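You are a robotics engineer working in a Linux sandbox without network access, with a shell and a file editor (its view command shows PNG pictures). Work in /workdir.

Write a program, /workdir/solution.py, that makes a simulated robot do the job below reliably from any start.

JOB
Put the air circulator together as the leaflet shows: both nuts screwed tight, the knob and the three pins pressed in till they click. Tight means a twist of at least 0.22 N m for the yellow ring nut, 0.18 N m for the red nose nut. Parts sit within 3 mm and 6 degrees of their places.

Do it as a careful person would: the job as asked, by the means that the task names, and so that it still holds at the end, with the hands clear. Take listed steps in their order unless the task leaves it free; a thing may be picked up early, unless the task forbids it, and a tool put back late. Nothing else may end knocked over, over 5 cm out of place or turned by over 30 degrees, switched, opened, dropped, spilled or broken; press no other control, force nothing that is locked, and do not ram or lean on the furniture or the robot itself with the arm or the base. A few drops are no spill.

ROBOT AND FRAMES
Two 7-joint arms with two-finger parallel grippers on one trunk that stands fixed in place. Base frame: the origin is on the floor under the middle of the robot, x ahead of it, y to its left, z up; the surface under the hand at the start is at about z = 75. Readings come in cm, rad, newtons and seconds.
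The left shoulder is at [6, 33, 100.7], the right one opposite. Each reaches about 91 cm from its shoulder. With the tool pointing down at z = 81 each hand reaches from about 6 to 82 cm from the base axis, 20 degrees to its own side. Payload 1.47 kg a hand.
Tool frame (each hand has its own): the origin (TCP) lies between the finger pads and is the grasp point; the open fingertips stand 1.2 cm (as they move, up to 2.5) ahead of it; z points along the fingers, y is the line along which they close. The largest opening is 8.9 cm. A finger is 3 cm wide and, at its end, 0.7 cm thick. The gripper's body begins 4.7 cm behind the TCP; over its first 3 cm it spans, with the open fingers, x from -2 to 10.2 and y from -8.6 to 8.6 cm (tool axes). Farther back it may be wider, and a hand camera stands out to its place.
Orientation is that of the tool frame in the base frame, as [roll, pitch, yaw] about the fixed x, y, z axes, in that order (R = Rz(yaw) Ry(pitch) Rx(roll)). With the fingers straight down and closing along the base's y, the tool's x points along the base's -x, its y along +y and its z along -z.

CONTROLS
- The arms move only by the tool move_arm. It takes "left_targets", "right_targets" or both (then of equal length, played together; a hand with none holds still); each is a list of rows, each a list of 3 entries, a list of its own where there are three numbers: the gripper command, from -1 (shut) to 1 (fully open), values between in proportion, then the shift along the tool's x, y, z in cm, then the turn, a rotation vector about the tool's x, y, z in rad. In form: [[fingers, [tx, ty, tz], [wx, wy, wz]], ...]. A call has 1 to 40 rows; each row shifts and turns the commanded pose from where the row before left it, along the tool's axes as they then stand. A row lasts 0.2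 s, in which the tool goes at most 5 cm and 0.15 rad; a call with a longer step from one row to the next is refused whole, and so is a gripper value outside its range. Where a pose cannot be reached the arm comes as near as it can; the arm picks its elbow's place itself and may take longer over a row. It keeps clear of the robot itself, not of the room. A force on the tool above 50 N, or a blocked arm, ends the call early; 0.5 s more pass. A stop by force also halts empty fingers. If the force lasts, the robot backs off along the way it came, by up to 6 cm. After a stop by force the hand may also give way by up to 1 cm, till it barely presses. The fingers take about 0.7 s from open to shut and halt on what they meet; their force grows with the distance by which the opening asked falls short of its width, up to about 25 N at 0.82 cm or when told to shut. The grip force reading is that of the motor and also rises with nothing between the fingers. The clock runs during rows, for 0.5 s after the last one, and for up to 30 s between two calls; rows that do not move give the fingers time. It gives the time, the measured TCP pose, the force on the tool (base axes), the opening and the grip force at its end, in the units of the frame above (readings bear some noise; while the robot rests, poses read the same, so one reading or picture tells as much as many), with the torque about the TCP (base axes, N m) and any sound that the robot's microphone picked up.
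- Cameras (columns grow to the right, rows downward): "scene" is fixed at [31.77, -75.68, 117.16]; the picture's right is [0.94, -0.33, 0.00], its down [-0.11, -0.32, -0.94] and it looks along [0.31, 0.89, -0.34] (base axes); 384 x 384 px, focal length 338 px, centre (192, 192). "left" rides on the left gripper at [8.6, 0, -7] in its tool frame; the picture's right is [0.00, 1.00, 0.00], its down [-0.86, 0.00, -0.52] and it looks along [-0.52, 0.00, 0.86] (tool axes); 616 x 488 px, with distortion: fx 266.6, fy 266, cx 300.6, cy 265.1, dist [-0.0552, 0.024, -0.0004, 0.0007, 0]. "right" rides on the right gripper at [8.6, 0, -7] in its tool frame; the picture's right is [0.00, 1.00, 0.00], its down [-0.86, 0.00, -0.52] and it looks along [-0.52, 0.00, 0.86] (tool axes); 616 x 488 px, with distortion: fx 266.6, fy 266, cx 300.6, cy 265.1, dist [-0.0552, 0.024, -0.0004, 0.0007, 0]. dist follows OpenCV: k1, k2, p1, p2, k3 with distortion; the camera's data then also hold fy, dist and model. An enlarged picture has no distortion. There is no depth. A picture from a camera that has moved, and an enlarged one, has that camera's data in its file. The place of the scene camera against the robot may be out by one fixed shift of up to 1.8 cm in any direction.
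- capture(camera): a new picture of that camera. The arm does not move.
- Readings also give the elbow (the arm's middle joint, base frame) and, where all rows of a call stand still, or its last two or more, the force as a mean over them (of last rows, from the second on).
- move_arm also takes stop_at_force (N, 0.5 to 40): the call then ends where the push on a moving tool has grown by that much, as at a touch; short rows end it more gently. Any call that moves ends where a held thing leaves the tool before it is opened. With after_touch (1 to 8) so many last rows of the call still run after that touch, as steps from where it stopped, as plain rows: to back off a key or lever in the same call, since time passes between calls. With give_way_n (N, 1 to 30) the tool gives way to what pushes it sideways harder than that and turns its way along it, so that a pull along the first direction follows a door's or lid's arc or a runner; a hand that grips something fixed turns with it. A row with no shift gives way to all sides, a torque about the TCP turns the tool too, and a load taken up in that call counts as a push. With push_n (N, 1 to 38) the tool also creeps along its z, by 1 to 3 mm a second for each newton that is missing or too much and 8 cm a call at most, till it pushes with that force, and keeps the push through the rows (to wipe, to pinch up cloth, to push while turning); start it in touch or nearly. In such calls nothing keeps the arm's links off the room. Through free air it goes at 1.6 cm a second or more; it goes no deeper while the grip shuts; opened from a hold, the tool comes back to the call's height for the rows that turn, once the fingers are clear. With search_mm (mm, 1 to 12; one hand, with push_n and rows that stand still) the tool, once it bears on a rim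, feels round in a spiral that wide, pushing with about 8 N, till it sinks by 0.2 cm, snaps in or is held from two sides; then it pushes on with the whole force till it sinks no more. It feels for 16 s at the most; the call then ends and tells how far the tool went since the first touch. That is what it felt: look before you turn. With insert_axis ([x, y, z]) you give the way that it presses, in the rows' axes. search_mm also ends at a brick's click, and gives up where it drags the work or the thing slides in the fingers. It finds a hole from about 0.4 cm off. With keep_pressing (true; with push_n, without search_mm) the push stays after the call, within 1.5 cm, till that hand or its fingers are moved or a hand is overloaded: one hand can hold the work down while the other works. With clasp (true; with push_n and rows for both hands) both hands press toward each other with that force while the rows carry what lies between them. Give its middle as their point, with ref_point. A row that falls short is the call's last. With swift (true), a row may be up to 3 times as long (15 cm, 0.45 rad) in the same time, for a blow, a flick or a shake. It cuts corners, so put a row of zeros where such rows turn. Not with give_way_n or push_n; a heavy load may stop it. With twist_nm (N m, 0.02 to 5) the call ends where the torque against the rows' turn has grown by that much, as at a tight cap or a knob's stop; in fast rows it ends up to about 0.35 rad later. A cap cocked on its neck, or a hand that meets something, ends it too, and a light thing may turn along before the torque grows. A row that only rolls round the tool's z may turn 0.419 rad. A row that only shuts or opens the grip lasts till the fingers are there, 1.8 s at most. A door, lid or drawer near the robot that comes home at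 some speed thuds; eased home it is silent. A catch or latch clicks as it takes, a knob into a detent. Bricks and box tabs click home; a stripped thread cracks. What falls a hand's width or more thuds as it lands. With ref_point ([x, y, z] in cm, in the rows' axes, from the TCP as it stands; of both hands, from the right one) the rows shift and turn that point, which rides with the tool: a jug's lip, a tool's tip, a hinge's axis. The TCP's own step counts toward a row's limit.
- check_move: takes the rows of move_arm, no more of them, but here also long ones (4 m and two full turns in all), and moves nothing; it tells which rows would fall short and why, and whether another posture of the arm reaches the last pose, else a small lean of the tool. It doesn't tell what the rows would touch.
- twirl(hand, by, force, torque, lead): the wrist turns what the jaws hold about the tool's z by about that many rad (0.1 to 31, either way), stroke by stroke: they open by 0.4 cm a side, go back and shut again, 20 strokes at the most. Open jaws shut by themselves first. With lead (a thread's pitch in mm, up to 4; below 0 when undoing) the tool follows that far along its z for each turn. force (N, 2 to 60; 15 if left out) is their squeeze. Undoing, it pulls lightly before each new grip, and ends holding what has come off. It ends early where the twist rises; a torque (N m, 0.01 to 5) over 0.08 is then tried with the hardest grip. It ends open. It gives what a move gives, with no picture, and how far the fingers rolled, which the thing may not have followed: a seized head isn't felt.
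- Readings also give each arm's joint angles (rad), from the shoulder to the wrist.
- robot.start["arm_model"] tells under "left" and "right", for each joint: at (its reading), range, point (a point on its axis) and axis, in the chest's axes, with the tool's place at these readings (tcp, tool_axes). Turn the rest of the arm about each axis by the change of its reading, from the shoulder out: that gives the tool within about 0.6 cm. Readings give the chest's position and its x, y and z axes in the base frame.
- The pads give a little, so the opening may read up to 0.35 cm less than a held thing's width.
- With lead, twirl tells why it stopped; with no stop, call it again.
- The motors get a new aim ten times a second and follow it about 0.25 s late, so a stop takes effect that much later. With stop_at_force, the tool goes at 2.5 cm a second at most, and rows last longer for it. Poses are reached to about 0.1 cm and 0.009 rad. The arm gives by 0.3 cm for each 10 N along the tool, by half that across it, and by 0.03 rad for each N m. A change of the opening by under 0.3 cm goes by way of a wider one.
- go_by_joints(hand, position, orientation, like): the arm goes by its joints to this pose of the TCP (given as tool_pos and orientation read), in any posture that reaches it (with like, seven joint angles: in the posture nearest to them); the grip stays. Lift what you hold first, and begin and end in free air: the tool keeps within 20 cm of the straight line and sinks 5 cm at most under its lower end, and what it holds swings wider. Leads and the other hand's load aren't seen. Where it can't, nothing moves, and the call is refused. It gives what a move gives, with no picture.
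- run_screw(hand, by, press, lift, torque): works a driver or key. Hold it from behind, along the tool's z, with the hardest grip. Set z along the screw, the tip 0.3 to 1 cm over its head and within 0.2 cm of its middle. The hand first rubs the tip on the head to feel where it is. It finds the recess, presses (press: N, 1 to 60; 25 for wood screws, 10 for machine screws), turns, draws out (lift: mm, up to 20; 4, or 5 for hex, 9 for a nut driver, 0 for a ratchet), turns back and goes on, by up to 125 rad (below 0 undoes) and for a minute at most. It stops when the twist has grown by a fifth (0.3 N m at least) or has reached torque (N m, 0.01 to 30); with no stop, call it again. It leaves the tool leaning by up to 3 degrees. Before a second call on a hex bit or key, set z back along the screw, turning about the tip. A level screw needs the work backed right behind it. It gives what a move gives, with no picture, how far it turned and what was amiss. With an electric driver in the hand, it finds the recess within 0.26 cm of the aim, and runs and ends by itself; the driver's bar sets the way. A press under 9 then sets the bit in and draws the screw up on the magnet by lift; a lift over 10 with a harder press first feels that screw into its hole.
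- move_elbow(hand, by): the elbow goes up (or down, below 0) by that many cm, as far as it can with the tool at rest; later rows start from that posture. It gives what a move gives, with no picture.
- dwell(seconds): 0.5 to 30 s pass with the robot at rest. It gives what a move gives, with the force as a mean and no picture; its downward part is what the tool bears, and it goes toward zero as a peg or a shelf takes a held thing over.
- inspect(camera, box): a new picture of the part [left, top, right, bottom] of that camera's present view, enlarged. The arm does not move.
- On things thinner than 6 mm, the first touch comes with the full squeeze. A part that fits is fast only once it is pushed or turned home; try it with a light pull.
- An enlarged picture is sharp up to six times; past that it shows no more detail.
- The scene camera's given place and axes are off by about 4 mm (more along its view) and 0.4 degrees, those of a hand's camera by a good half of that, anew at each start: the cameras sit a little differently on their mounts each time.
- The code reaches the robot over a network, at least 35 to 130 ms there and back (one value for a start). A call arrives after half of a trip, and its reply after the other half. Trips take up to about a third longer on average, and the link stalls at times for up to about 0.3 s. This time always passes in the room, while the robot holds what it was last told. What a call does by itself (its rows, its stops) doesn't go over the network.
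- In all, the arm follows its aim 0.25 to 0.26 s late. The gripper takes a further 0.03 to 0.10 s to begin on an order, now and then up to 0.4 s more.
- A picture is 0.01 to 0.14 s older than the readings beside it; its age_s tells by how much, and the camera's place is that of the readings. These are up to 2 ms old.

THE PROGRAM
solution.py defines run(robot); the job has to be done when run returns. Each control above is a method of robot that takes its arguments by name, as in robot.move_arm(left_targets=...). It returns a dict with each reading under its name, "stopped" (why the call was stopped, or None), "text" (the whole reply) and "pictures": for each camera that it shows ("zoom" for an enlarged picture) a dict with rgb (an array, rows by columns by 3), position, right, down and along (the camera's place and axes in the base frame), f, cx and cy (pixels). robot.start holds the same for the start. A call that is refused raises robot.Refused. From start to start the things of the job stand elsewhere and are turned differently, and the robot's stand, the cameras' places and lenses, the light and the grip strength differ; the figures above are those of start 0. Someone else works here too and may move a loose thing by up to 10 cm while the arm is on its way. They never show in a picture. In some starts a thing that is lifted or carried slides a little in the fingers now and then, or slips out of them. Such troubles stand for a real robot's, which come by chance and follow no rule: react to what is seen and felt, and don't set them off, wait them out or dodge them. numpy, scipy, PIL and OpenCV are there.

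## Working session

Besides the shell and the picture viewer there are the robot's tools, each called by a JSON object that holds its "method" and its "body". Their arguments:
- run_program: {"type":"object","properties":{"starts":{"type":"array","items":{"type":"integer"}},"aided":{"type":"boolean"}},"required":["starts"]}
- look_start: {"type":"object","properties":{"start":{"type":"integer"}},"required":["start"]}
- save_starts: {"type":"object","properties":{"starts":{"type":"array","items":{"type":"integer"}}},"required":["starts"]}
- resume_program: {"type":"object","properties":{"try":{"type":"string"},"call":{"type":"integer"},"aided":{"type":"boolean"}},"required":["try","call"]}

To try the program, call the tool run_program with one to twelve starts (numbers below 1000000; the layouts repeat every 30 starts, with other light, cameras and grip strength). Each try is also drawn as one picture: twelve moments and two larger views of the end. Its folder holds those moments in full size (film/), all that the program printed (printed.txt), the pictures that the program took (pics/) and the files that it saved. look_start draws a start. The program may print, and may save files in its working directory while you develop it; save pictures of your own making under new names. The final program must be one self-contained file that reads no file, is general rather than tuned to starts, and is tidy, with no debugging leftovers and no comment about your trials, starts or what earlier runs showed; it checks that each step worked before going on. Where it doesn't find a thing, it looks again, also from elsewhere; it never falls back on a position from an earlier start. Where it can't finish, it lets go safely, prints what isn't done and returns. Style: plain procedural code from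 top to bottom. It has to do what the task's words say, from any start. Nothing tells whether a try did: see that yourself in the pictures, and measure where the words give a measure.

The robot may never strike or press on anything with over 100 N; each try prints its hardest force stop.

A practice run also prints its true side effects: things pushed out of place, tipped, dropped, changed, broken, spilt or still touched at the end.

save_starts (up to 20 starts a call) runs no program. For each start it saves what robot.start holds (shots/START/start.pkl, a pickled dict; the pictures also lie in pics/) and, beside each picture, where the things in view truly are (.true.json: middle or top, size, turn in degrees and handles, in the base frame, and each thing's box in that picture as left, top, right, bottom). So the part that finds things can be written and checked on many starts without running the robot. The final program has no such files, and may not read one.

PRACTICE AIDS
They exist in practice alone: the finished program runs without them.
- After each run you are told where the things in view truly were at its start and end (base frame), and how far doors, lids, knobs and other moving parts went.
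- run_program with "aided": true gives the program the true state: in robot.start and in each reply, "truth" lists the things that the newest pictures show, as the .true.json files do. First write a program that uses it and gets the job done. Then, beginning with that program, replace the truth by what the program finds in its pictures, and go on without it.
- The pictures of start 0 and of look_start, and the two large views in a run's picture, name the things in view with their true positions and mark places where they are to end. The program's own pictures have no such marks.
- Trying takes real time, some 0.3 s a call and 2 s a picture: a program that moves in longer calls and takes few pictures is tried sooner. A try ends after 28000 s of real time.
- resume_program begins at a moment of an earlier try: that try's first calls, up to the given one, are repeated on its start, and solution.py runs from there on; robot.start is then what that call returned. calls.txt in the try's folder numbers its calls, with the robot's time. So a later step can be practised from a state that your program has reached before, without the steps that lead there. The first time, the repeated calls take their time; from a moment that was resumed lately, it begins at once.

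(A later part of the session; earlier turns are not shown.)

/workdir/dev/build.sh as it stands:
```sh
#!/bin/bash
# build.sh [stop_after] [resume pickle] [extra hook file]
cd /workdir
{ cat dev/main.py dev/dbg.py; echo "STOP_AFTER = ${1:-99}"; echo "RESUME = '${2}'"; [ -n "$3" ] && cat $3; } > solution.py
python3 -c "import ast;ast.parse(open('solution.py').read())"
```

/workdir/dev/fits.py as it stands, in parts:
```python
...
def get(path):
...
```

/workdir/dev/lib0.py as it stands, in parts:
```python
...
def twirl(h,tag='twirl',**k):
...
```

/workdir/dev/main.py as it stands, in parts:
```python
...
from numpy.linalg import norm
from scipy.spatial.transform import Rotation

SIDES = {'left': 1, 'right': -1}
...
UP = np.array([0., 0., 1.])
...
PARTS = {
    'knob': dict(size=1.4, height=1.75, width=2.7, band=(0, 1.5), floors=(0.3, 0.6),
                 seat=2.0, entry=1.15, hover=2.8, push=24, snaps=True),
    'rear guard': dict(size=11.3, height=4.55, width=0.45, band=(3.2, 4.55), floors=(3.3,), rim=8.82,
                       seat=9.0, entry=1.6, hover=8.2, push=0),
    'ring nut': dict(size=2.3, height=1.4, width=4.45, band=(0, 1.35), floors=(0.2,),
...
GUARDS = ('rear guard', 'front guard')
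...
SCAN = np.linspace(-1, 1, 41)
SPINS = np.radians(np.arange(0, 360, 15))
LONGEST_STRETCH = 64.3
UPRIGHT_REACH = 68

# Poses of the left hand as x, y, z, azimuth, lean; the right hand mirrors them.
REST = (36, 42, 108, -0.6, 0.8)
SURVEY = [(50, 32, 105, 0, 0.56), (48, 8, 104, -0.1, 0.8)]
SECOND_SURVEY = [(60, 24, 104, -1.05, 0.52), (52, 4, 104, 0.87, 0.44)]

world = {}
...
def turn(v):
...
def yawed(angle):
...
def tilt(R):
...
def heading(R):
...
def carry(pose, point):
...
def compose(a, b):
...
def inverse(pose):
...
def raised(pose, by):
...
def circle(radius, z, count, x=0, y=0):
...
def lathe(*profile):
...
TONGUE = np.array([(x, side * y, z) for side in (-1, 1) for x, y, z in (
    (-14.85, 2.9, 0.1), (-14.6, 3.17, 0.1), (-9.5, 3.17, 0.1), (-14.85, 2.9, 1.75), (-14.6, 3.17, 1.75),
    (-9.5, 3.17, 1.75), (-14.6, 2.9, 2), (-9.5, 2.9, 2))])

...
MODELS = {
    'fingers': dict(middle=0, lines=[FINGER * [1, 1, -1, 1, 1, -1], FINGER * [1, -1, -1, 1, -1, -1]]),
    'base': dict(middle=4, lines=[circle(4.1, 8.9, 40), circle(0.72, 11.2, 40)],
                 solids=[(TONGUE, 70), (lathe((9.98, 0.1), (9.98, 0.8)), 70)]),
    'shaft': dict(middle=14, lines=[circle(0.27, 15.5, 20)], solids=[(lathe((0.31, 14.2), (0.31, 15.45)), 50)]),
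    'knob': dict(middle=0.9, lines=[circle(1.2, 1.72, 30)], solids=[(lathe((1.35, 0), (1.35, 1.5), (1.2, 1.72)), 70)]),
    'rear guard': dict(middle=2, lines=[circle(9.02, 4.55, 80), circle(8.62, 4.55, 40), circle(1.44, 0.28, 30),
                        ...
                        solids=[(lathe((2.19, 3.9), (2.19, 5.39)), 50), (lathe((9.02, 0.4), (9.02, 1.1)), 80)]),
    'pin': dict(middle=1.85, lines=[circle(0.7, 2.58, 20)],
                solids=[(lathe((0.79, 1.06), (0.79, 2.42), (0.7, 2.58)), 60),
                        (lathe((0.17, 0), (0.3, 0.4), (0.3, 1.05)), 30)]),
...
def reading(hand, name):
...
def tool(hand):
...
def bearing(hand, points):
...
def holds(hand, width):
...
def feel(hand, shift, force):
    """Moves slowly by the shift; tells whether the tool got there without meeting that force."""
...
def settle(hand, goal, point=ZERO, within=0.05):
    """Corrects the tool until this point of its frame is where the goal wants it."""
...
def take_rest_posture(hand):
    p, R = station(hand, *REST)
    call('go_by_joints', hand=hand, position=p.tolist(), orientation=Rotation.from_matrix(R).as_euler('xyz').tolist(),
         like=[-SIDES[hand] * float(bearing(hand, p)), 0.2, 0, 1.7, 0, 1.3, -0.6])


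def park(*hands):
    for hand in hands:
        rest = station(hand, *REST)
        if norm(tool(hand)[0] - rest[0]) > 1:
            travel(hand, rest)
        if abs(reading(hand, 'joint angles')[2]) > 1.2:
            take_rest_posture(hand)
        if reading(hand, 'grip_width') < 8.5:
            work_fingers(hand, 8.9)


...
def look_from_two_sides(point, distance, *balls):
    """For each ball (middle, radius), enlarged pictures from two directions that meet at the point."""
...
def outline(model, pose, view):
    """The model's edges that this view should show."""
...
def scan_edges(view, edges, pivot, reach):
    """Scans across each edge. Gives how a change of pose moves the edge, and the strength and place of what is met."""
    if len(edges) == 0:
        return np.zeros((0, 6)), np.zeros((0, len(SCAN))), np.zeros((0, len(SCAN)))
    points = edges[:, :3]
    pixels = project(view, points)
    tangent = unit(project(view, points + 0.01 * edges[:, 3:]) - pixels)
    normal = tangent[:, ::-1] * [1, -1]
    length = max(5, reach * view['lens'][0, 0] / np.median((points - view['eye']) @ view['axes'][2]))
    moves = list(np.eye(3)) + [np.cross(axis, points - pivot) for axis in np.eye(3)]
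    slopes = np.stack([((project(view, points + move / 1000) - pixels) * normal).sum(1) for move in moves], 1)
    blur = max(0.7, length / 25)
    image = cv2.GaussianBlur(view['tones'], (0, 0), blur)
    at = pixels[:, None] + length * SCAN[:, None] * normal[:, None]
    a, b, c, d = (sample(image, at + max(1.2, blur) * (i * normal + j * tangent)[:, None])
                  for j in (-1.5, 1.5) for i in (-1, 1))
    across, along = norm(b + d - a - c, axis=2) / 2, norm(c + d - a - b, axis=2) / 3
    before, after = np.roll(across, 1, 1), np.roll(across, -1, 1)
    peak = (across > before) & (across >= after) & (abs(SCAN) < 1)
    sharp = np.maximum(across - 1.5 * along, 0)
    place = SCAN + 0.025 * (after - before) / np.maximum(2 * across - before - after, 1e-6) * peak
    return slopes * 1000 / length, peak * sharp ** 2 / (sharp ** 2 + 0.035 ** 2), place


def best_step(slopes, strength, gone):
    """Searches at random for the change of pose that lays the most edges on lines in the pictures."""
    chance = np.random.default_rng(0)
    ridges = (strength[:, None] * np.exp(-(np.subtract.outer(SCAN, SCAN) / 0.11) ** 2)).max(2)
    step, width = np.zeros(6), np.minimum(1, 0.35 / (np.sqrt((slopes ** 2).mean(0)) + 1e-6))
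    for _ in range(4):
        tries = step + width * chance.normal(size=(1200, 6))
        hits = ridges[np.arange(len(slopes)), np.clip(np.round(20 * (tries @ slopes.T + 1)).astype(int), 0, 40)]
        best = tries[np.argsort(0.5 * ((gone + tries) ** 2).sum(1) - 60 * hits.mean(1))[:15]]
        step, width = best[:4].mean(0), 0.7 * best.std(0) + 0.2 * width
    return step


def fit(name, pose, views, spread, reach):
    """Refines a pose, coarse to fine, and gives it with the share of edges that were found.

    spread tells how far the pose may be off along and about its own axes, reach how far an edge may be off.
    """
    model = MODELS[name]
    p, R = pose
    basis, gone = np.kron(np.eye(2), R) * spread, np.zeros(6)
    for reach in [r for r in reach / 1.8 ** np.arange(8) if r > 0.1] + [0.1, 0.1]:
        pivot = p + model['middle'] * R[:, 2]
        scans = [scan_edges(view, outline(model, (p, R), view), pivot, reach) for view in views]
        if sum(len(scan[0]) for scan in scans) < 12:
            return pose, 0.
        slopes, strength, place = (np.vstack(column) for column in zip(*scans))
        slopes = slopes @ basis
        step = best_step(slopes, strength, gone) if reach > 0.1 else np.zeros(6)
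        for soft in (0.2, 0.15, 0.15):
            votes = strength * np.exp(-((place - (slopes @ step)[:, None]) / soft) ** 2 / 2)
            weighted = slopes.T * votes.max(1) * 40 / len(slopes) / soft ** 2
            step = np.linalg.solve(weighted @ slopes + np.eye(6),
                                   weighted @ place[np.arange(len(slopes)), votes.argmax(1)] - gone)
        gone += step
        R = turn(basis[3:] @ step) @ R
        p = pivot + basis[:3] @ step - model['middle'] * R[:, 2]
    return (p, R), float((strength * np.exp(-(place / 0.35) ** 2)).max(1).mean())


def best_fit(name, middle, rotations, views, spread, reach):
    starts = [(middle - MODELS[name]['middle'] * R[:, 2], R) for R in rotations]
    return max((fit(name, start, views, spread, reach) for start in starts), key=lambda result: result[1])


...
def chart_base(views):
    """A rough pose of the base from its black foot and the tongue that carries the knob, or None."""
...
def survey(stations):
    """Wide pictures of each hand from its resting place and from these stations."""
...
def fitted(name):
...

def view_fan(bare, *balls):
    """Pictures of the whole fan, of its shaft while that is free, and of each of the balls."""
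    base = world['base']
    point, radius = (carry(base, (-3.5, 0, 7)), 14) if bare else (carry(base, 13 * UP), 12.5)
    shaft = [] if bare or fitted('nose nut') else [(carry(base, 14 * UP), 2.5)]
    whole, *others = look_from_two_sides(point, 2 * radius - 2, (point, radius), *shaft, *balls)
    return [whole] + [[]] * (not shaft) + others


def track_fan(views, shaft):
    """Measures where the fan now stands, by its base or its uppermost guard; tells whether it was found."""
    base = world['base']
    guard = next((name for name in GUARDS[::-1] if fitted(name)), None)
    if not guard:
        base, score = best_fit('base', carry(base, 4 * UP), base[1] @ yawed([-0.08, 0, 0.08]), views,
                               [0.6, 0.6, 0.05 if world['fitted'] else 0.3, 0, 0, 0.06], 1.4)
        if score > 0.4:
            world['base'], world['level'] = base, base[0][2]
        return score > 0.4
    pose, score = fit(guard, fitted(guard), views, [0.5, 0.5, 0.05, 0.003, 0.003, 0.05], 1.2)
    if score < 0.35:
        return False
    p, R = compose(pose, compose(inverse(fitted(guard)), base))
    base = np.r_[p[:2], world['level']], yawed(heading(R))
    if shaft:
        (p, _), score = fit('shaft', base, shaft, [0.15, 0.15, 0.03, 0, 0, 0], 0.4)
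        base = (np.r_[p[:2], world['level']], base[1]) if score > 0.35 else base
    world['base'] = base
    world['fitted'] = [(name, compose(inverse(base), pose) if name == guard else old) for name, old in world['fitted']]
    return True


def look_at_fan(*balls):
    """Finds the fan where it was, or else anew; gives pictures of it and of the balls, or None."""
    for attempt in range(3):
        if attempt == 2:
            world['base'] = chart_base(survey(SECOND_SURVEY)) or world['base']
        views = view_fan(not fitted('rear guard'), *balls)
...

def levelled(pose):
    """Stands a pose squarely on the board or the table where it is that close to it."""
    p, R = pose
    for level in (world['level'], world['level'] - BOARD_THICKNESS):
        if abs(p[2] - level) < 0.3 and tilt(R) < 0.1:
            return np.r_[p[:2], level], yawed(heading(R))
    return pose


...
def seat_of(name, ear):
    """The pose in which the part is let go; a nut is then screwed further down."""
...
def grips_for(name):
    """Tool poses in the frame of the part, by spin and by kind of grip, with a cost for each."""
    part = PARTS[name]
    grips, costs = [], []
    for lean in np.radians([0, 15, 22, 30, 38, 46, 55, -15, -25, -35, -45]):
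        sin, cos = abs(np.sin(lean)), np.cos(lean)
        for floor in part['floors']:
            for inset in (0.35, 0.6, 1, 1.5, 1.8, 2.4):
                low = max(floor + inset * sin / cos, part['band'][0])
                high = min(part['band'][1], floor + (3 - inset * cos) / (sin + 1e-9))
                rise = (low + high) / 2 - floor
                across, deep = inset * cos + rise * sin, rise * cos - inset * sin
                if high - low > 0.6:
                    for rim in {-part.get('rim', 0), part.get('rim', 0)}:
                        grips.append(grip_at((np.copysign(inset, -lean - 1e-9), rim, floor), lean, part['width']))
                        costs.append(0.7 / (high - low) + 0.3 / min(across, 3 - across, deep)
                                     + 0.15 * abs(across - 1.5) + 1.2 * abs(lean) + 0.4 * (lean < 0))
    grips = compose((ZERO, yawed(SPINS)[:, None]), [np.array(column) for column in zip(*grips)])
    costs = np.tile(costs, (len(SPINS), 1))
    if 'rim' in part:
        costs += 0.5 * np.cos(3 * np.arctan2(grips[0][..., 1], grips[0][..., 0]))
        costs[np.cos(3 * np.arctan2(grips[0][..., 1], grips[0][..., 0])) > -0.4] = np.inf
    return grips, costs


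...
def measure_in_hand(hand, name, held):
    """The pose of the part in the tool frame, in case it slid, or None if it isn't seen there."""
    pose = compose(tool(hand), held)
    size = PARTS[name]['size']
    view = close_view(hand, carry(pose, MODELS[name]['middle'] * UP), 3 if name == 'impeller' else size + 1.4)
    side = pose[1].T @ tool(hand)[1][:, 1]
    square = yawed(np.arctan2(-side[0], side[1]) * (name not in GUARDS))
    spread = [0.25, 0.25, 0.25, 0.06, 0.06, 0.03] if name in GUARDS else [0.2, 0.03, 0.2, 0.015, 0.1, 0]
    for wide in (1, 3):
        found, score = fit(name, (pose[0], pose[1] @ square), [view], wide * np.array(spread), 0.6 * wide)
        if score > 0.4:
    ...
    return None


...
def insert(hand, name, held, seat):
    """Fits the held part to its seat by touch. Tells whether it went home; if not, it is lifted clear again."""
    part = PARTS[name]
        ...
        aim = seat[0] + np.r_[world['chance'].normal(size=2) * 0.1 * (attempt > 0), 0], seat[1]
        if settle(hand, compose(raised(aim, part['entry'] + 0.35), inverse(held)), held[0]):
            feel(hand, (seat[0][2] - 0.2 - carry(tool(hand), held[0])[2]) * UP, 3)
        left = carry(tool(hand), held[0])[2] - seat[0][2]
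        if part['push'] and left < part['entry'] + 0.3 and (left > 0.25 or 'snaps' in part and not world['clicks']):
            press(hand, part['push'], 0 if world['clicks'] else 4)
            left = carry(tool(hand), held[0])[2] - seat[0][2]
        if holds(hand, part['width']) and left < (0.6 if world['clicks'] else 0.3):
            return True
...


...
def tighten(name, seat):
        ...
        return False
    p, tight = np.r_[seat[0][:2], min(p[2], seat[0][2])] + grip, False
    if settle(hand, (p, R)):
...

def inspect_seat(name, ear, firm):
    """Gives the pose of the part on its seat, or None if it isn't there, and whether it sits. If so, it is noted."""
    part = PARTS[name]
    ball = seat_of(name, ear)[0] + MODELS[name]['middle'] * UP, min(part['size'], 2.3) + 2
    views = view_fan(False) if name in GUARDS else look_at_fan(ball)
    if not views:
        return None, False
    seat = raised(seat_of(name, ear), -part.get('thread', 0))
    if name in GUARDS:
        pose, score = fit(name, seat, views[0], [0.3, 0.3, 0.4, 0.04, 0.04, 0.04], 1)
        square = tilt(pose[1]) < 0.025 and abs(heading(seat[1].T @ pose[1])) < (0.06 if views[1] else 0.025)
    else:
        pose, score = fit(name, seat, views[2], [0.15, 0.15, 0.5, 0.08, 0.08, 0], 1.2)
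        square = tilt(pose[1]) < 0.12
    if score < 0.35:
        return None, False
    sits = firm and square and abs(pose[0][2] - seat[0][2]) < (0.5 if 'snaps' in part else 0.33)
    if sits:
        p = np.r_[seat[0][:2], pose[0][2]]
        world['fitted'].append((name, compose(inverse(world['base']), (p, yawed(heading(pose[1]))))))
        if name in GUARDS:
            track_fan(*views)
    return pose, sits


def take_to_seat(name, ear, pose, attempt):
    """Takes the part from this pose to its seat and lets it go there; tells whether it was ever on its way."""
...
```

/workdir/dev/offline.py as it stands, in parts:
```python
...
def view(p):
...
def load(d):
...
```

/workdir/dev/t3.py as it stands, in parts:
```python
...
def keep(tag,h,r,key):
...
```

View /tmp/a.png

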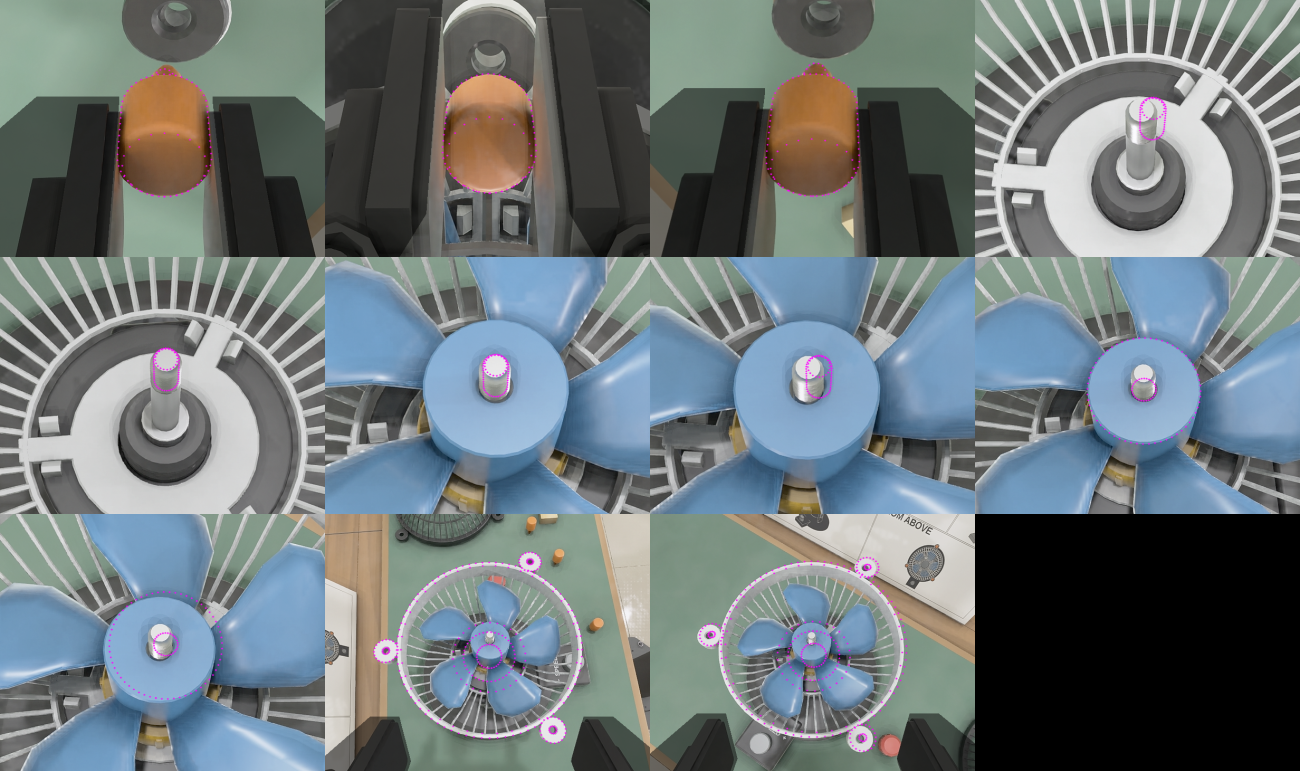

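```bash
cd /workdir && python3 - <<'EOF'
s=open('dev/main.py').read()
a=s.index("def best_step"); b=s.index("def best_fit")
s=s[:a]+'''def best_step(slopes, strength, gone):
    """Searches at random for the change of pose that lays the most edges on lines in the pictures."""
    chance = np.random.default_rng(0)
    ridges = (strength[:, None] * np.exp(-(np.subtract.outer(SCAN, SCAN) / 0.11) ** 2)).max(2)
    step, width = 0 * gone, np.minimum(1, 0.35 / (np.sqrt((slopes ** 2).mean(0)) + 1e-6))
    for _ in range(4):
        tries = step + width * chance.normal(size=(1200, len(step)))
        hits = ridges[np.arange(len(slopes)), np.clip(np.round(20 * (tries @ slopes.T + 1)).astype(int), 0, 40)]
        best = tries[np.argsort(0.5 * ((gone + tries) ** 2).sum(1) - 60 * hits.mean(1))[:15]]
        step, width = best[:4].mean(0), 0.7 * best.std(0) + 0.2 * width
    return step


def fit(name, pose, views, spread, reach):
    """Refines a pose, coarse to fine, and gives it with the share of edges that were found.

    spread tells how far the pose may be off along and about its own axes, reach how far an edge may be off.
    Where there are several views, they also tell how far the camera's aim is off.
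    """
    model = MODELS[name]
    p, R = pose
    basis = block_diag(R, R, np.eye(2)) * np.r_[spread, [AIM_ERROR * (len(views) > 1)] * 2]
    gone = np.zeros(8)
    for reach in [r for r in reach / 1.8 ** np.arange(8) if r > 0.1] + [0.1, 0.1]:
        pivot = p + model['middle'] * R[:, 2]
        aimed = [dict(view, eye=view['eye'] - basis[6:] @ gone @ view['axes'][:2]) for view in views]
        scans = [scan_edges(view, outline(model, (p, R), view), pivot, reach) for view in aimed]
        if sum(len(scan[0]) for scan in scans) < 12:
            return pose, 0.
        slopes, strength, place = (np.vstack(column) for column in zip(*scans))
        slopes = slopes @ basis
        step = best_step(slopes, strength, gone) if reach > 0.1 else 0 * gone
        for soft in (0.2, 0.15, 0.15):
            votes = strength * np.exp(-((place - (slopes @ step)[:, None]) / soft) ** 2 / 2)
            weighted = slopes.T * votes.max(1) * TRUST / len(slopes) / soft ** 2
            step = np.linalg.solve(weighted @ slopes + np.eye(8),
                                   weighted @ place[np.arange(len(slopes)), votes.argmax(1)] - gone)
        gone += step
        R = turn(basis[3:6] @ step) @ R
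        p = pivot + basis[:3] @ step - model['middle'] * R[:, 2]
    return (p, R), float((strength * np.exp(-(place / 0.35) ** 2)).max(1).mean())


'''+s[b:]
def rep(a,b):
    global s
    assert s.count(a)==1,(s.count(a),a); s=s.replace(a,b)
rep("return np.zeros((0, 6)), np.zeros((0, len(SCAN)))","return np.zeros((0, 8)), np.zeros((0, len(SCAN)))")
rep("for axis in np.eye(3)]\n    slopes","for axis in np.eye(3)] + list(view['axes'][:2])\n    slopes")
rep("from scipy.spatial","from scipy.linalg import block_diag\nfrom scipy.spatial")
rep("LONGEST_STRETCH = 64.3\n","AIM_ERROR = 0.08\nTRUST = 40\nLONGEST_STRETCH = 64.3\n")
open('dev/main.py','w').write(s)
EOF
cat > dev/refit.py <<'EOF'
import sys,collections; sys.path.insert(0,'/workdir/dev')
from fits import *
def err(name,pose,tr):
    p,R=pose; h=m.PARTS[name]['height']/2 if name in m.PARTS else 0
    return np.r_[p+h*R[:,2]*[1,1,0]-tr[1],np.degrees(m.tilt(R))-tr[3]]
def records(pats,keep):
    for pat in pats:
        for p in sorted(glob.glob('/workdir/runs/%s/fits/*.pkl'%pat)):
            f=pickle.load(open(p,'rb'))
            if f['truth'] is not None and f['result'][1]>.3 and keep(f) and np.linalg.norm(err(f['name'],f['result'][0],f['truth'])[:2])<1: yield get(p)
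def evaluate(pats,keep,variants,key=lambda f:(f['who'],f['name'])):
    G=collections.defaultdict(list)
    for f in records(pats,keep):
        for vn,fn in variants.items():
            pose,sc=fn(f); G[key(f)+(vn,)].append(np.r_[err(f['name'],pose,f['truth']),sc])
    rms=lambda x:np.sqrt((x**2).mean())
    for k in sorted(G):
        a=np.array(G[k]); xy=np.hypot(a[:,0],a[:,1])
        print('%-40s n%2d xy %.3f (max %.2f) mean %+.2f %+.2f z %+.2f±%.2f t %.1f | score %.2f min %.2f'%(' '.join(k),len(a),rms(xy),xy.max(),a[:,0].mean(),a[:,1].mean(),a[:,2].mean(),a[:,2].std(),rms(a[:,3]),a[:,4].mean(),a[:,4].min()))
EOF
cat > /tmp/t.py <<'EOF'
import sys; sys.path.insert(0,'/workdir/dev')
from refit import *
def V(aim,lock):
    def g(f):
        m.AIM_ERROR=aim; st=f['start']; sp=list(f['spread'])
        if f['who']=='track_fan' and lock: st=(np.r_[st[0][:2],f['truth'][1][2]],st[1]); sp[2]=.01
        return m.fit(f['name'],st,f['views'],sp,f['reach'])
    return g
evaluate(['020_start0','020_start7','020_start13','020_start16'],lambda f:f['who']=='track_fan',{'a0':V(0,0),'b.08':V(.08,0),'c.08 lock':V(.08,1),'d.15 lock':V(.15,1)})
evaluate(['020_start0','020_start7','020_start13','020_start16'],lambda f:f['who']=='inspect_seat',{'a0':V(0,0),'b.08':V(.08,0)})
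EOF
time python3 /tmp/t.py
```

```text
track_fan base a0                        n 8 xy 0.122 (max 0.20) mean -0.09 -0.01 z -0.14±0.08 t 0.0 | score 0.58 min 0.48
track_fan base b.08                      n 8 xy 0.076 (max 0.12) mean -0.05 -0.00 z -0.12±0.04 t 0.0 | score 0.64 min 0.63
track_fan base c.08 lock                 n 8 xy 0.102 (max 0.15) mean -0.08 -0.02 z -0.00±0.00 t 0.0 | score 0.60 min 0.53
track_fan base d.15 lock                 n 8 xy 0.094 (max 0.14) mean -0.07 -0.01 z -0.00±0.00 t 0.0 | score 0.60 min 0.57
track_fan front guard a0                 n12 xy 0.125 (max 0.21) mean -0.00 +0.03 z -0.06±0.02 t 0.1 | score 0.66 min 0.45
track_fan front guard b.08               n12 xy 0.110 (max 0.20) mean -0.01 +0.02 z -0.05±0.03 t 0.1 | score 0.69 min 0.61
track_fan front guard c.08 lock          n12 xy 0.111 (max 0.20) mean -0.03 +0.03 z -0.00±0.00 t 0.1 | score 0.67 min 0.61
track_fan front guard d.15 lock          n12 xy 0.113 (max 0.19) mean -0.04 +0.04 z -0.00±0.00 t 0.1 | score 0.66 min 0.61
track_fan rear guard a0                  n12 xy 0.137 (max 0.26) mean +0.04 +0.02 z -0.08±0.03 t 0.1 | score 0.63 min 0.42
track_fan rear guard b.08                n12 xy 0.083 (max 0.16) mean +0.01 +0.00 z -0.07±0.05 t 0.1 | score 0.73 min 0.63
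track_fan rear guard c.08 lock           n12 xy 0.087 (max 0.17) mean +0.01 +0.01 z -0.01±0.00 t 0.2 | score 0.67 min 0.54
track_fan rear guard d.15 lock           n12 xy 0.086 (max 0.17) mean +0.01 +0.01 z -0.01±0.00 t 0.2 | score 0.68 min 0.54
track_fan shaft a0                       n 9 xy 0.099 (max 0.13) mean -0.04 -0.01 z -0.09±0.05 t 0.0 | score 0.38 min 0.31
track_fan shaft b.08                     n 9 xy 0.093 (max 0.18) mean -0.07 -0.03 z -0.10±0.05 t 0.0 | score 0.42 min 0.34
track_fan shaft c.08 lock                n 9 xy 0.100 (max 0.18) mean -0.07 -0.05 z -0.00±0.00 t 0.0 | score 0.43 min 0.31
track_fan shaft d.15 lock                n 9 xy 0.089 (max 0.16) mean -0.07 -0.03 z -0.00±0.00 t 0.0 | score 0.43 min 0.31
inspect_seat front guard a0              n 3 xy 0.149 (max 0.20) mean -0.00 +0.03 z -0.04±0.01 t 0.2 | score 0.74 min 0.72
inspect_seat front guard b.08            n 3 xy 0.141 (max 0.19) mean -0.01 +0.03 z -0.03±0.02 t 0.2 | score 0.74 min 0.73
inspect_seat impeller a0                 n 3 xy 0.182 (max 0.29) mean +0.12 -0.07 z -0.01±0.02 t 0.9 | score 0.56 min 0.41
inspect_seat impeller b.08               n 3 xy 0.122 (max 0.18) mean +0.06 -0.06 z -0.05±0.05 t 0.3 | score 0.70 min 0.69
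inspect_seat knob a0                     n 4 xy 0.157 (max 0.28) mean -0.10 -0.01 z +0.00±0.07 t 2.5 | score 0.65 min 0.57
inspect_seat knob b.08                   n 4 xy 0.110 (max 0.15) mean -0.06 +0.00 z -0.01±0.06 t 1.4 | score 0.79 min 0.78
inspect_seat nose nut a0                 n 3 xy 0.096 (max 0.16) mean +0.02 -0.04 z -0.03±0.07 t 1.7 | score 0.59 min 0.50
inspect_seat nose nut b.08               n 3 xy 0.050 (max 0.06) mean -0.04 -0.02 z -0.07±0.04 t 0.5 | score 0.75 min 0.74
inspect_seat pin a0                      n 9 xy 0.108 (max 0.18) mean -0.05 +0.01 z +0.09±0.07 t 1.1 | score 0.74 min 0.49
inspect_seat pin b.08                    n 9 xy 0.117 (max 0.21) mean -0.02 -0.01 z +0.07±0.10 t 1.3 | score 0.79 min 0.69
inspect_seat rear guard a0               n 3 xy 0.147 (max 0.21) mean +0.06 -0.02 z -0.07±0.04 t 0.3 | score 0.72 min 0.54
inspect_seat rear guard b.08             n 3 xy 0.090 (max 0.13) mean +0.02 -0.03 z -0.07±0.04 t 0.2 | score 0.83 min 0.81
inspect_seat ring nut a0                 n 3 xy 0.095 (max 0.11) mean -0.01 -0.03 z -0.01±0.04 t 1.5 | score 0.67 min 0.55
inspect_seat ring nut b.08               n 3 xy 0.085 (max 0.12) mean -0.07 -0.03 z +0.03±0.04 t 0.3 | score 0.77 min 0.75
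real	1m8.124s
user	2m12.637s
sys	0m1.443s
```

```bash
cd /workdir && cat > /tmp/t.py <<'EOF'
import sys; sys.path.insert(0,'/workdir/dev')
from refit import *
P=['020_start0','020_start7','020_start13','020_start16']
def pin(r,top,rt,lo,tiltspread=None):
    def g(f):
        m.MODELS['pin']=dict(middle=1.85,lines=[m.circle(rt,top,20)],solids=[(m.lathe((r,lo),(r,top-.16),(rt,top)),60),(m.lathe((.17,0),(.3,.4),(.3,1.05)),30)])
        sp=list(f['spread'])
        if tiltspread and f['who']=='measure_in_hand': sp[4]=tiltspread
        return m.fit('pin',f['start'],f['views'],sp,f['reach'])
    return g
evaluate(P,lambda f:f['name']=='pin' and f['who'] in('measure_in_hand','pick_up'),{'a':pin(.79,2.58,.7,1.06),'b.775':pin(.775,2.58,.69,1.06),'c.76':pin(.76,2.58,.68,1.06),'d.775 2.5':pin(.775,2.52,.69,1.06),'e.775 t':pin(.775,2.58,.69,1.06,.04),'f.775 lo':pin(.775,2.58,.69,1.12)})
def base(w,fr,top):
    def g(f):
        T=np.array([(x,s*y,z) for s in(-1,1) for x,y,z in((fr,w-.27,.1),(fr+.25,w,.1),(-9.5,w,.1),(fr,w-.27,top-.25),(fr+.25,w,top-.25),(-9.5,w,top-.25),(fr+.25,w-.27,top),(-9.5,w-.27,top))])
        m.MODELS['base']['solids'][0]=(T,70); return m.fit('base',f['result'][0],f['views'],[.3,.3,.3,0,0,.03],.4)
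    return g
evaluate(P,lambda f:f['name']=='base',{'%.2f %.2f %.2f'%a:base(*a) for a in[(3.17,-14.85,2),(3.12,-14.85,2),(3.22,-14.85,2),(3.17,-14.75,2),(3.17,-14.95,2),(3.17,-14.85,1.85)]})
EOF
time python3 /tmp/t.py
```

```text
measure_in_hand pin a                    n 9 xy 0.221 (max 0.30) mean -0.15 +0.00 z -0.21±0.05 t 2.1 | score 0.79 min 0.74
measure_in_hand pin b.775                n 9 xy 0.170 (max 0.25) mean -0.11 -0.01 z -0.15±0.08 t 2.4 | score 0.79 min 0.76
measure_in_hand pin c.76                 n 9 xy 0.120 (max 0.21) mean -0.06 +0.00 z -0.06±0.09 t 2.0 | score 0.78 min 0.75
measure_in_hand pin d.775 2.5            n 9 xy 0.110 (max 0.15) mean -0.08 -0.00 z -0.05±0.06 t 3.5 | score 0.81 min 0.76
measure_in_hand pin e.775 t              n 9 xy 0.154 (max 0.20) mean -0.09 -0.01 z -0.10±0.09 t 1.1 | score 0.79 min 0.75
measure_in_hand pin f.775 lo             n 9 xy 0.101 (max 0.15) mean -0.06 -0.00 z -0.08±0.05 t 2.5 | score 0.81 min 0.75
pick_up pin a                            n 9 xy 0.129 (max 0.20) mean -0.09 +0.03 z -0.09±0.04 t 0.0 | score 0.80 min 0.79
pick_up pin b.775                        n 9 xy 0.120 (max 0.18) mean -0.08 +0.03 z -0.10±0.05 t 0.0 | score 0.68 min 0.65
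pick_up pin c.76                         n 9 xy 0.131 (max 0.23) mean -0.08 +0.03 z -0.10±0.05 t 0.0 | score 0.62 min 0.56
pick_up pin d.775 2.5                    n 9 xy 0.145 (max 0.26) mean -0.10 +0.03 z -0.10±0.05 t 0.0 | score 0.60 min 0.56
pick_up pin e.775 t                      n 9 xy 0.120 (max 0.18) mean -0.08 +0.03 z -0.10±0.05 t 0.0 | score 0.68 min 0.65
pick_up pin f.775 lo                     n 9 xy 0.115 (max 0.18) mean -0.07 +0.03 z -0.10±0.05 t 0.0 | score 0.63 min 0.58
track_fan base 3.12 -14.85 2.00          n 8 xy 0.074 (max 0.12) mean -0.04 -0.00 z -0.11±0.04 t 0.0 | score 0.66 min 0.63
track_fan base 3.17 -14.75 2.00          n 8 xy 0.090 (max 0.12) mean -0.07 -0.01 z -0.07±0.05 t 0.0 | score 0.65 min 0.61
track_fan base 3.17 -14.85 1.85          n 8 xy 0.080 (max 0.13) mean -0.05 -0.01 z -0.10±0.04 t 0.0 | score 0.66 min 0.63
track_fan base 3.17 -14.85 2.00          n 8 xy 0.076 (max 0.12) mean -0.04 -0.00 z -0.12±0.04 t 0.0 | score 0.64 min 0.63
track_fan base 3.17 -14.95 2.00          n 8 xy 0.091 (max 0.16) mean -0.04 -0.02 z -0.12±0.08 t 0.0 | score 0.60 min 0.58
track_fan base 3.22 -14.85 2.00          n 8 xy 0.079 (max 0.12) mean -0.05 -0.01 z -0.12±0.05 t 0.0 | score 0.62 min 0.59
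real	0m25.044s
user	0m47.934s
sys	0m0.603s
```

```bash
cd /workdir && python3 - <<'EOF'
s=open('dev/main.py').read()
def rep(a,b):
    global s
    assert s.count(a)==1,(s.count(a),a); s=s.replace(a,b)
rep("AIM_ERROR = 0.08\nTRUST = 40\n","AIM_ERROR = 0.08\n"); rep("* TRUST /","* 40 /")
rep("""    (-14.85, 2.9, 0.1), (-14.6, 3.17, 0.1), (-9.5, 3.17, 0.1), (-14.85, 2.9, 1.75), (-14.6, 3.17, 1.75),
    (-9.5, 3.17, 1.75), (-14.6, 2.9, 2), (-9.5, 2.9, 2))])""","""    (-14.8, 2.9, 0.1), (-14.55, 3.14, 0.1), (-9.5, 3.14, 0.1), (-14.8, 2.9, 1.7), (-14.55, 3.14, 1.7),
    (-9.5, 3.14, 1.7), (-14.55, 2.9, 1.95), (-9.5, 2.9, 1.95))])""")
rep("""    'shaft': dict(middle=14, lines=[circle(0.27, 15.5, 20)], solids=[(lathe((0.31, 14.2), (0.31, 15.45)), 50)]),
""","")
rep("""lines=[circle(0.7, 2.58, 20)],
                solids=[(lathe((0.79, 1.06), (0.79, 2.42), (0.7, 2.58)), 60),""","""lines=[circle(0.7, 2.57, 20)],
                solids=[(lathe((0.78, 1.12), (0.78, 2.42), (0.7, 2.57)), 60),""")
rep("[0.2, 0.03, 0.2, 0.015, 0.1, 0]","[0.2, 0.03, 0.2, 0.015, 0.05, 0]")
rep("REST = (36, 42, 108, -0.6, 0.8)\n","REST = (36, 42, 108, -0.6, 0.8)\nREST_POSTURE = [-0.1, -1.05, -0.5, 2.65, 0.3, 1.0, -1.1]\n")
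rep("""         like=[-SIDES[hand] * float(bearing(hand, p)), 0.2, 0, 1.7, 0, 1.3, -0.6])""","""         like=REST_POSTURE)""")
rep("if abs(reading(hand, 'joint angles')[2]) > 1.2:","if abs(reading(hand, 'joint angles')[0] - REST_POSTURE[0]) > 0.45:")
a=s.index("def view_fan"); b=s.index("def levelled")
s=s[:a]+'''def view_fan(bare, *balls):
    """Pictures of the whole fan, and of each of the balls."""
    point, radius = ((-3.5, 0, 7), 14) if bare else ((0, 0, 13), 12.5)
    point = carry(world['base'], point)
    return look_from_two_sides(point, 2 * radius - 2, (point, radius), *balls)


def track_fan(views):
    """Measures where the fan now stands, by its base or its uppermost guard; tells whether it was found."""
    base = world['base']
    guard = next((name for name in GUARDS[::-1] if fitted(name)), None)
    if guard:
        pose, score = fit(guard, fitted(guard), views, [0.5, 0.5, 0.05, 0.003, 0.003, 0.05], 1.2)
        p, R = compose(pose, compose(inverse(fitted(guard)), base))
    else:
        (p, R), score = best_fit('base', carry(base, 4 * UP), base[1] @ yawed([-0.08, 0, 0.08]), views,
                                 [0.6, 0.6, 0.3, 0, 0, 0.06], 1.4)
    if score < 0.42:
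        return False
    if not world['fitted'] and abs(p[2] - world['level']) > 0.4:
        world['level'] = p[2]
    world['base'] = np.r_[p[:2], world['level']], yawed(heading(R))
    return True


def look_at_fan(*balls):
    """Finds the fan where it was, or else anew; gives pictures of it and of the balls, or None."""
    for attempt in range(3):
        if attempt == 2:
            world['base'] = chart_base(survey(SECOND_SURVEY)) or world['base']
        views = view_fan(not fitted('rear guard'), *balls)
        if track_fan(views[0]):
            return views
    return None


'''+s[b:]
rep("""        costs += 0.5 * np.cos(3 * np.arctan2(grips[0][..., 1], grips[0][..., 0]))
        costs[np.cos(3 * np.arctan2(grips[0][..., 1], grips[0][..., 0])) > -0.4] = np.inf
""","""        between_ears = np.cos(3 * np.arctan2(grips[0][..., 1], grips[0][..., 0])) < -0.95
        costs[~between_ears] = np.inf
""")
a=s.index("def inspect_seat"); b=s.index("def take_to_seat")
s=s[:a]+'''def inspect_seat(name, ear, firm):
    """Gives the pose of the part on its seat, or None if it isn't there, and whether it sits. If so, it is noted."""
    part = PARTS[name]
    ball = seat_of(name, ear)[0] + MODELS[name]['middle'] * UP, min(part['size'], 2.3) + 2
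    views = view_fan(False) if name in GUARDS else look_at_fan(ball)
    if not views:
        return None, False
    seat = raised(seat_of(name, ear), -part.get('thread', 0))
    spread = [0.3, 0.3, 0.4, 0.04, 0.04, 0.04] if name in GUARDS else [0.15, 0.15, 0.5, 0.08, 0.08, 0]
    (p, R), score = fit(name, seat, views[-1], spread, 1.2)
    if score < 0.4:
        if name in GUARDS:
            look_at_fan()
        return None, False
    sits = (firm and abs(p[2] - seat[0][2]) < (0.5 if 'snaps' in part else 0.33) and norm((p - seat[0])[:2]) < 0.5
            and tilt(R) < (0.025 if name in GUARDS else 0.12) and abs(heading(seat[1].T @ R)) < 0.05)
    if sits:
        if name == 'rear guard':
            world['base'] = np.r_[p[:2], world['level']], world['base'][1]
        world['fitted'].append((name, compose(inverse(world['base']), (np.r_[p[:2], seat[0][2]], yawed(heading(R))))))
    return (p, R), sits


'''+s[b:]
rep("""        if settle(hand, compose(raised(aim, part['entry'] + 0.35), inverse(held)), held[0]):
            feel(hand, (seat[0][2] - 0.2 - carry(tool(hand), held[0])[2]) * UP, 3)
        left = carry(tool(hand), held[0])[2] - seat[0][2]
        if part['push']""","""        missed = (settle(hand, compose(raised(aim, part['entry'] + 0.35), inverse(held)), held[0])
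                  and feel(hand, (seat[0][2] - 0.7 - carry(tool(hand), held[0])[2]) * UP, 3))
        left = carry(tool(hand), held[0])[2] - seat[0][2]
        if not missed and part['push']""")
rep("""        if holds(hand, part['width']) and left < (0.6 if world['clicks'] else 0.3):""","""        if not missed and holds(hand, part['width']) and left < (0.6 if world['clicks'] else 0.3):""")
rep("np.r_[seat[0][:2], min(p[2], seat[0][2])] + grip","np.r_[(p + seat[0])[:2] / 2, min(p[2], seat[0][2])] + grip")
open('dev/main.py','w').write(s)
EOF
grep -n "part\['push'\] and" dev/main.py; sed -n '/^def seat_of/,/^def free_spot/p' dev/main.py; dev/build.sh
```

```text
1007:        if not missed and part['push'] and left < part['entry'] + 0.3 and (left > 0.25 or 'snaps' in part and not world['clicks']):
def seat_of(name, ear):
    """The pose in which the part is let go; a nut is then screwed further down."""
    height = PARTS[name]['seat']
    rear, front = fitted('rear guard'), fitted('front guard')
    if name == 'pin':
        lower = carry(rear, EARS[ear])
        upper = min(carry(front, EARS), key=lambda hole: norm(hole - lower))
        between = upper if fitted('pin') else (upper + lower) / 2
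        return np.r_[between[:2], upper[2] + height], UPRIGHT
    if name == 'front guard':
        return rear[0] + height * UP, yawed(heading(rear[1]))
    return carry(world['base'], height * UP + STEM * (name == 'knob')), world['base'][1]


def free_spot(name):
```

```bash
cd /workdir && python3 - <<'EOF'
s=open('dev/main.py').read()
def rep(a,b):
    global s
    assert s.count(a)==1,(s.count(a),a); s=s.replace(a,b)
rep("""    sits = (firm and abs(p[2] - seat[0][2]) < (0.5 if 'snaps' in part else 0.33) and norm((p - seat[0])[:2]) < 0.5
            and tilt(R) < (0.025 if name in GUARDS else 0.12) and abs(heading(seat[1].T @ R)) < 0.05)
""","""    sits = (firm and abs(p[2] - seat[0][2]) < (0.5 if 'snaps' in part else 0.33) and norm((p - seat[0])[:2]) < 0.5
            and tilt(R) < (0.025 if name in GUARDS else 0.12)
            and abs(heading(seat[1].T @ R)) < (0.025 if name == 'front guard' else 0.06))
""")
rep("""        if not missed and part['push'] and left < part['entry'] + 0.3 and (left > 0.25 or 'snaps' in part and not world['clicks']):
""","""        short = left > 0.25 or 'snaps' in part and not world['clicks']
        if not missed and part['push'] and short and left < part['entry'] + 0.3:
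""")
open('dev/main.py','w').write(s)
EOF
dev/build.sh
cat > dev/sm <<'EOF'
#!/bin/bash
# sm run: only what is unusual
W=260 /workdir/dev/lg $1 | python3 -c "
import sys,re
for l in sys.stdin:
    l=re.sub(r'moved \[[^]]*\] |J[-0-9.,]+ | yaw -?[0-9]+ tilt',' ',l.rstrip()); keep=False
    m=re.search(r'fit#.* score ([0-9.]+)',l)
    if m:
        e=re.search(r'err \[([^]]*)\]',l); e=[abs(float(x)) for x in e[1].split()] if e else [0]
        keep=float(m[1])<.5 or max(e)>.27
    elif re.search(r'=====.*(FAILED| x[0-9])|SHORT|heard: (pop|thud|cra)|< (insert|tighten) False|< pick_up None|set_down|move_aside|NONE|False\)|twirl.*(hard|nothing)|force|blocked|left the tool|gave up|plan.*[LR][-+][1-9]|stop=(5|9|12).*STOP|sear=',l): keep=True
    if keep: print(re.sub(' +',' ',l).replace('it sank and bears again, or is held from two sides','SANK')[:${W:-200}])
"
EOF
chmod +x dev/sm
```

```text
(no output)
```

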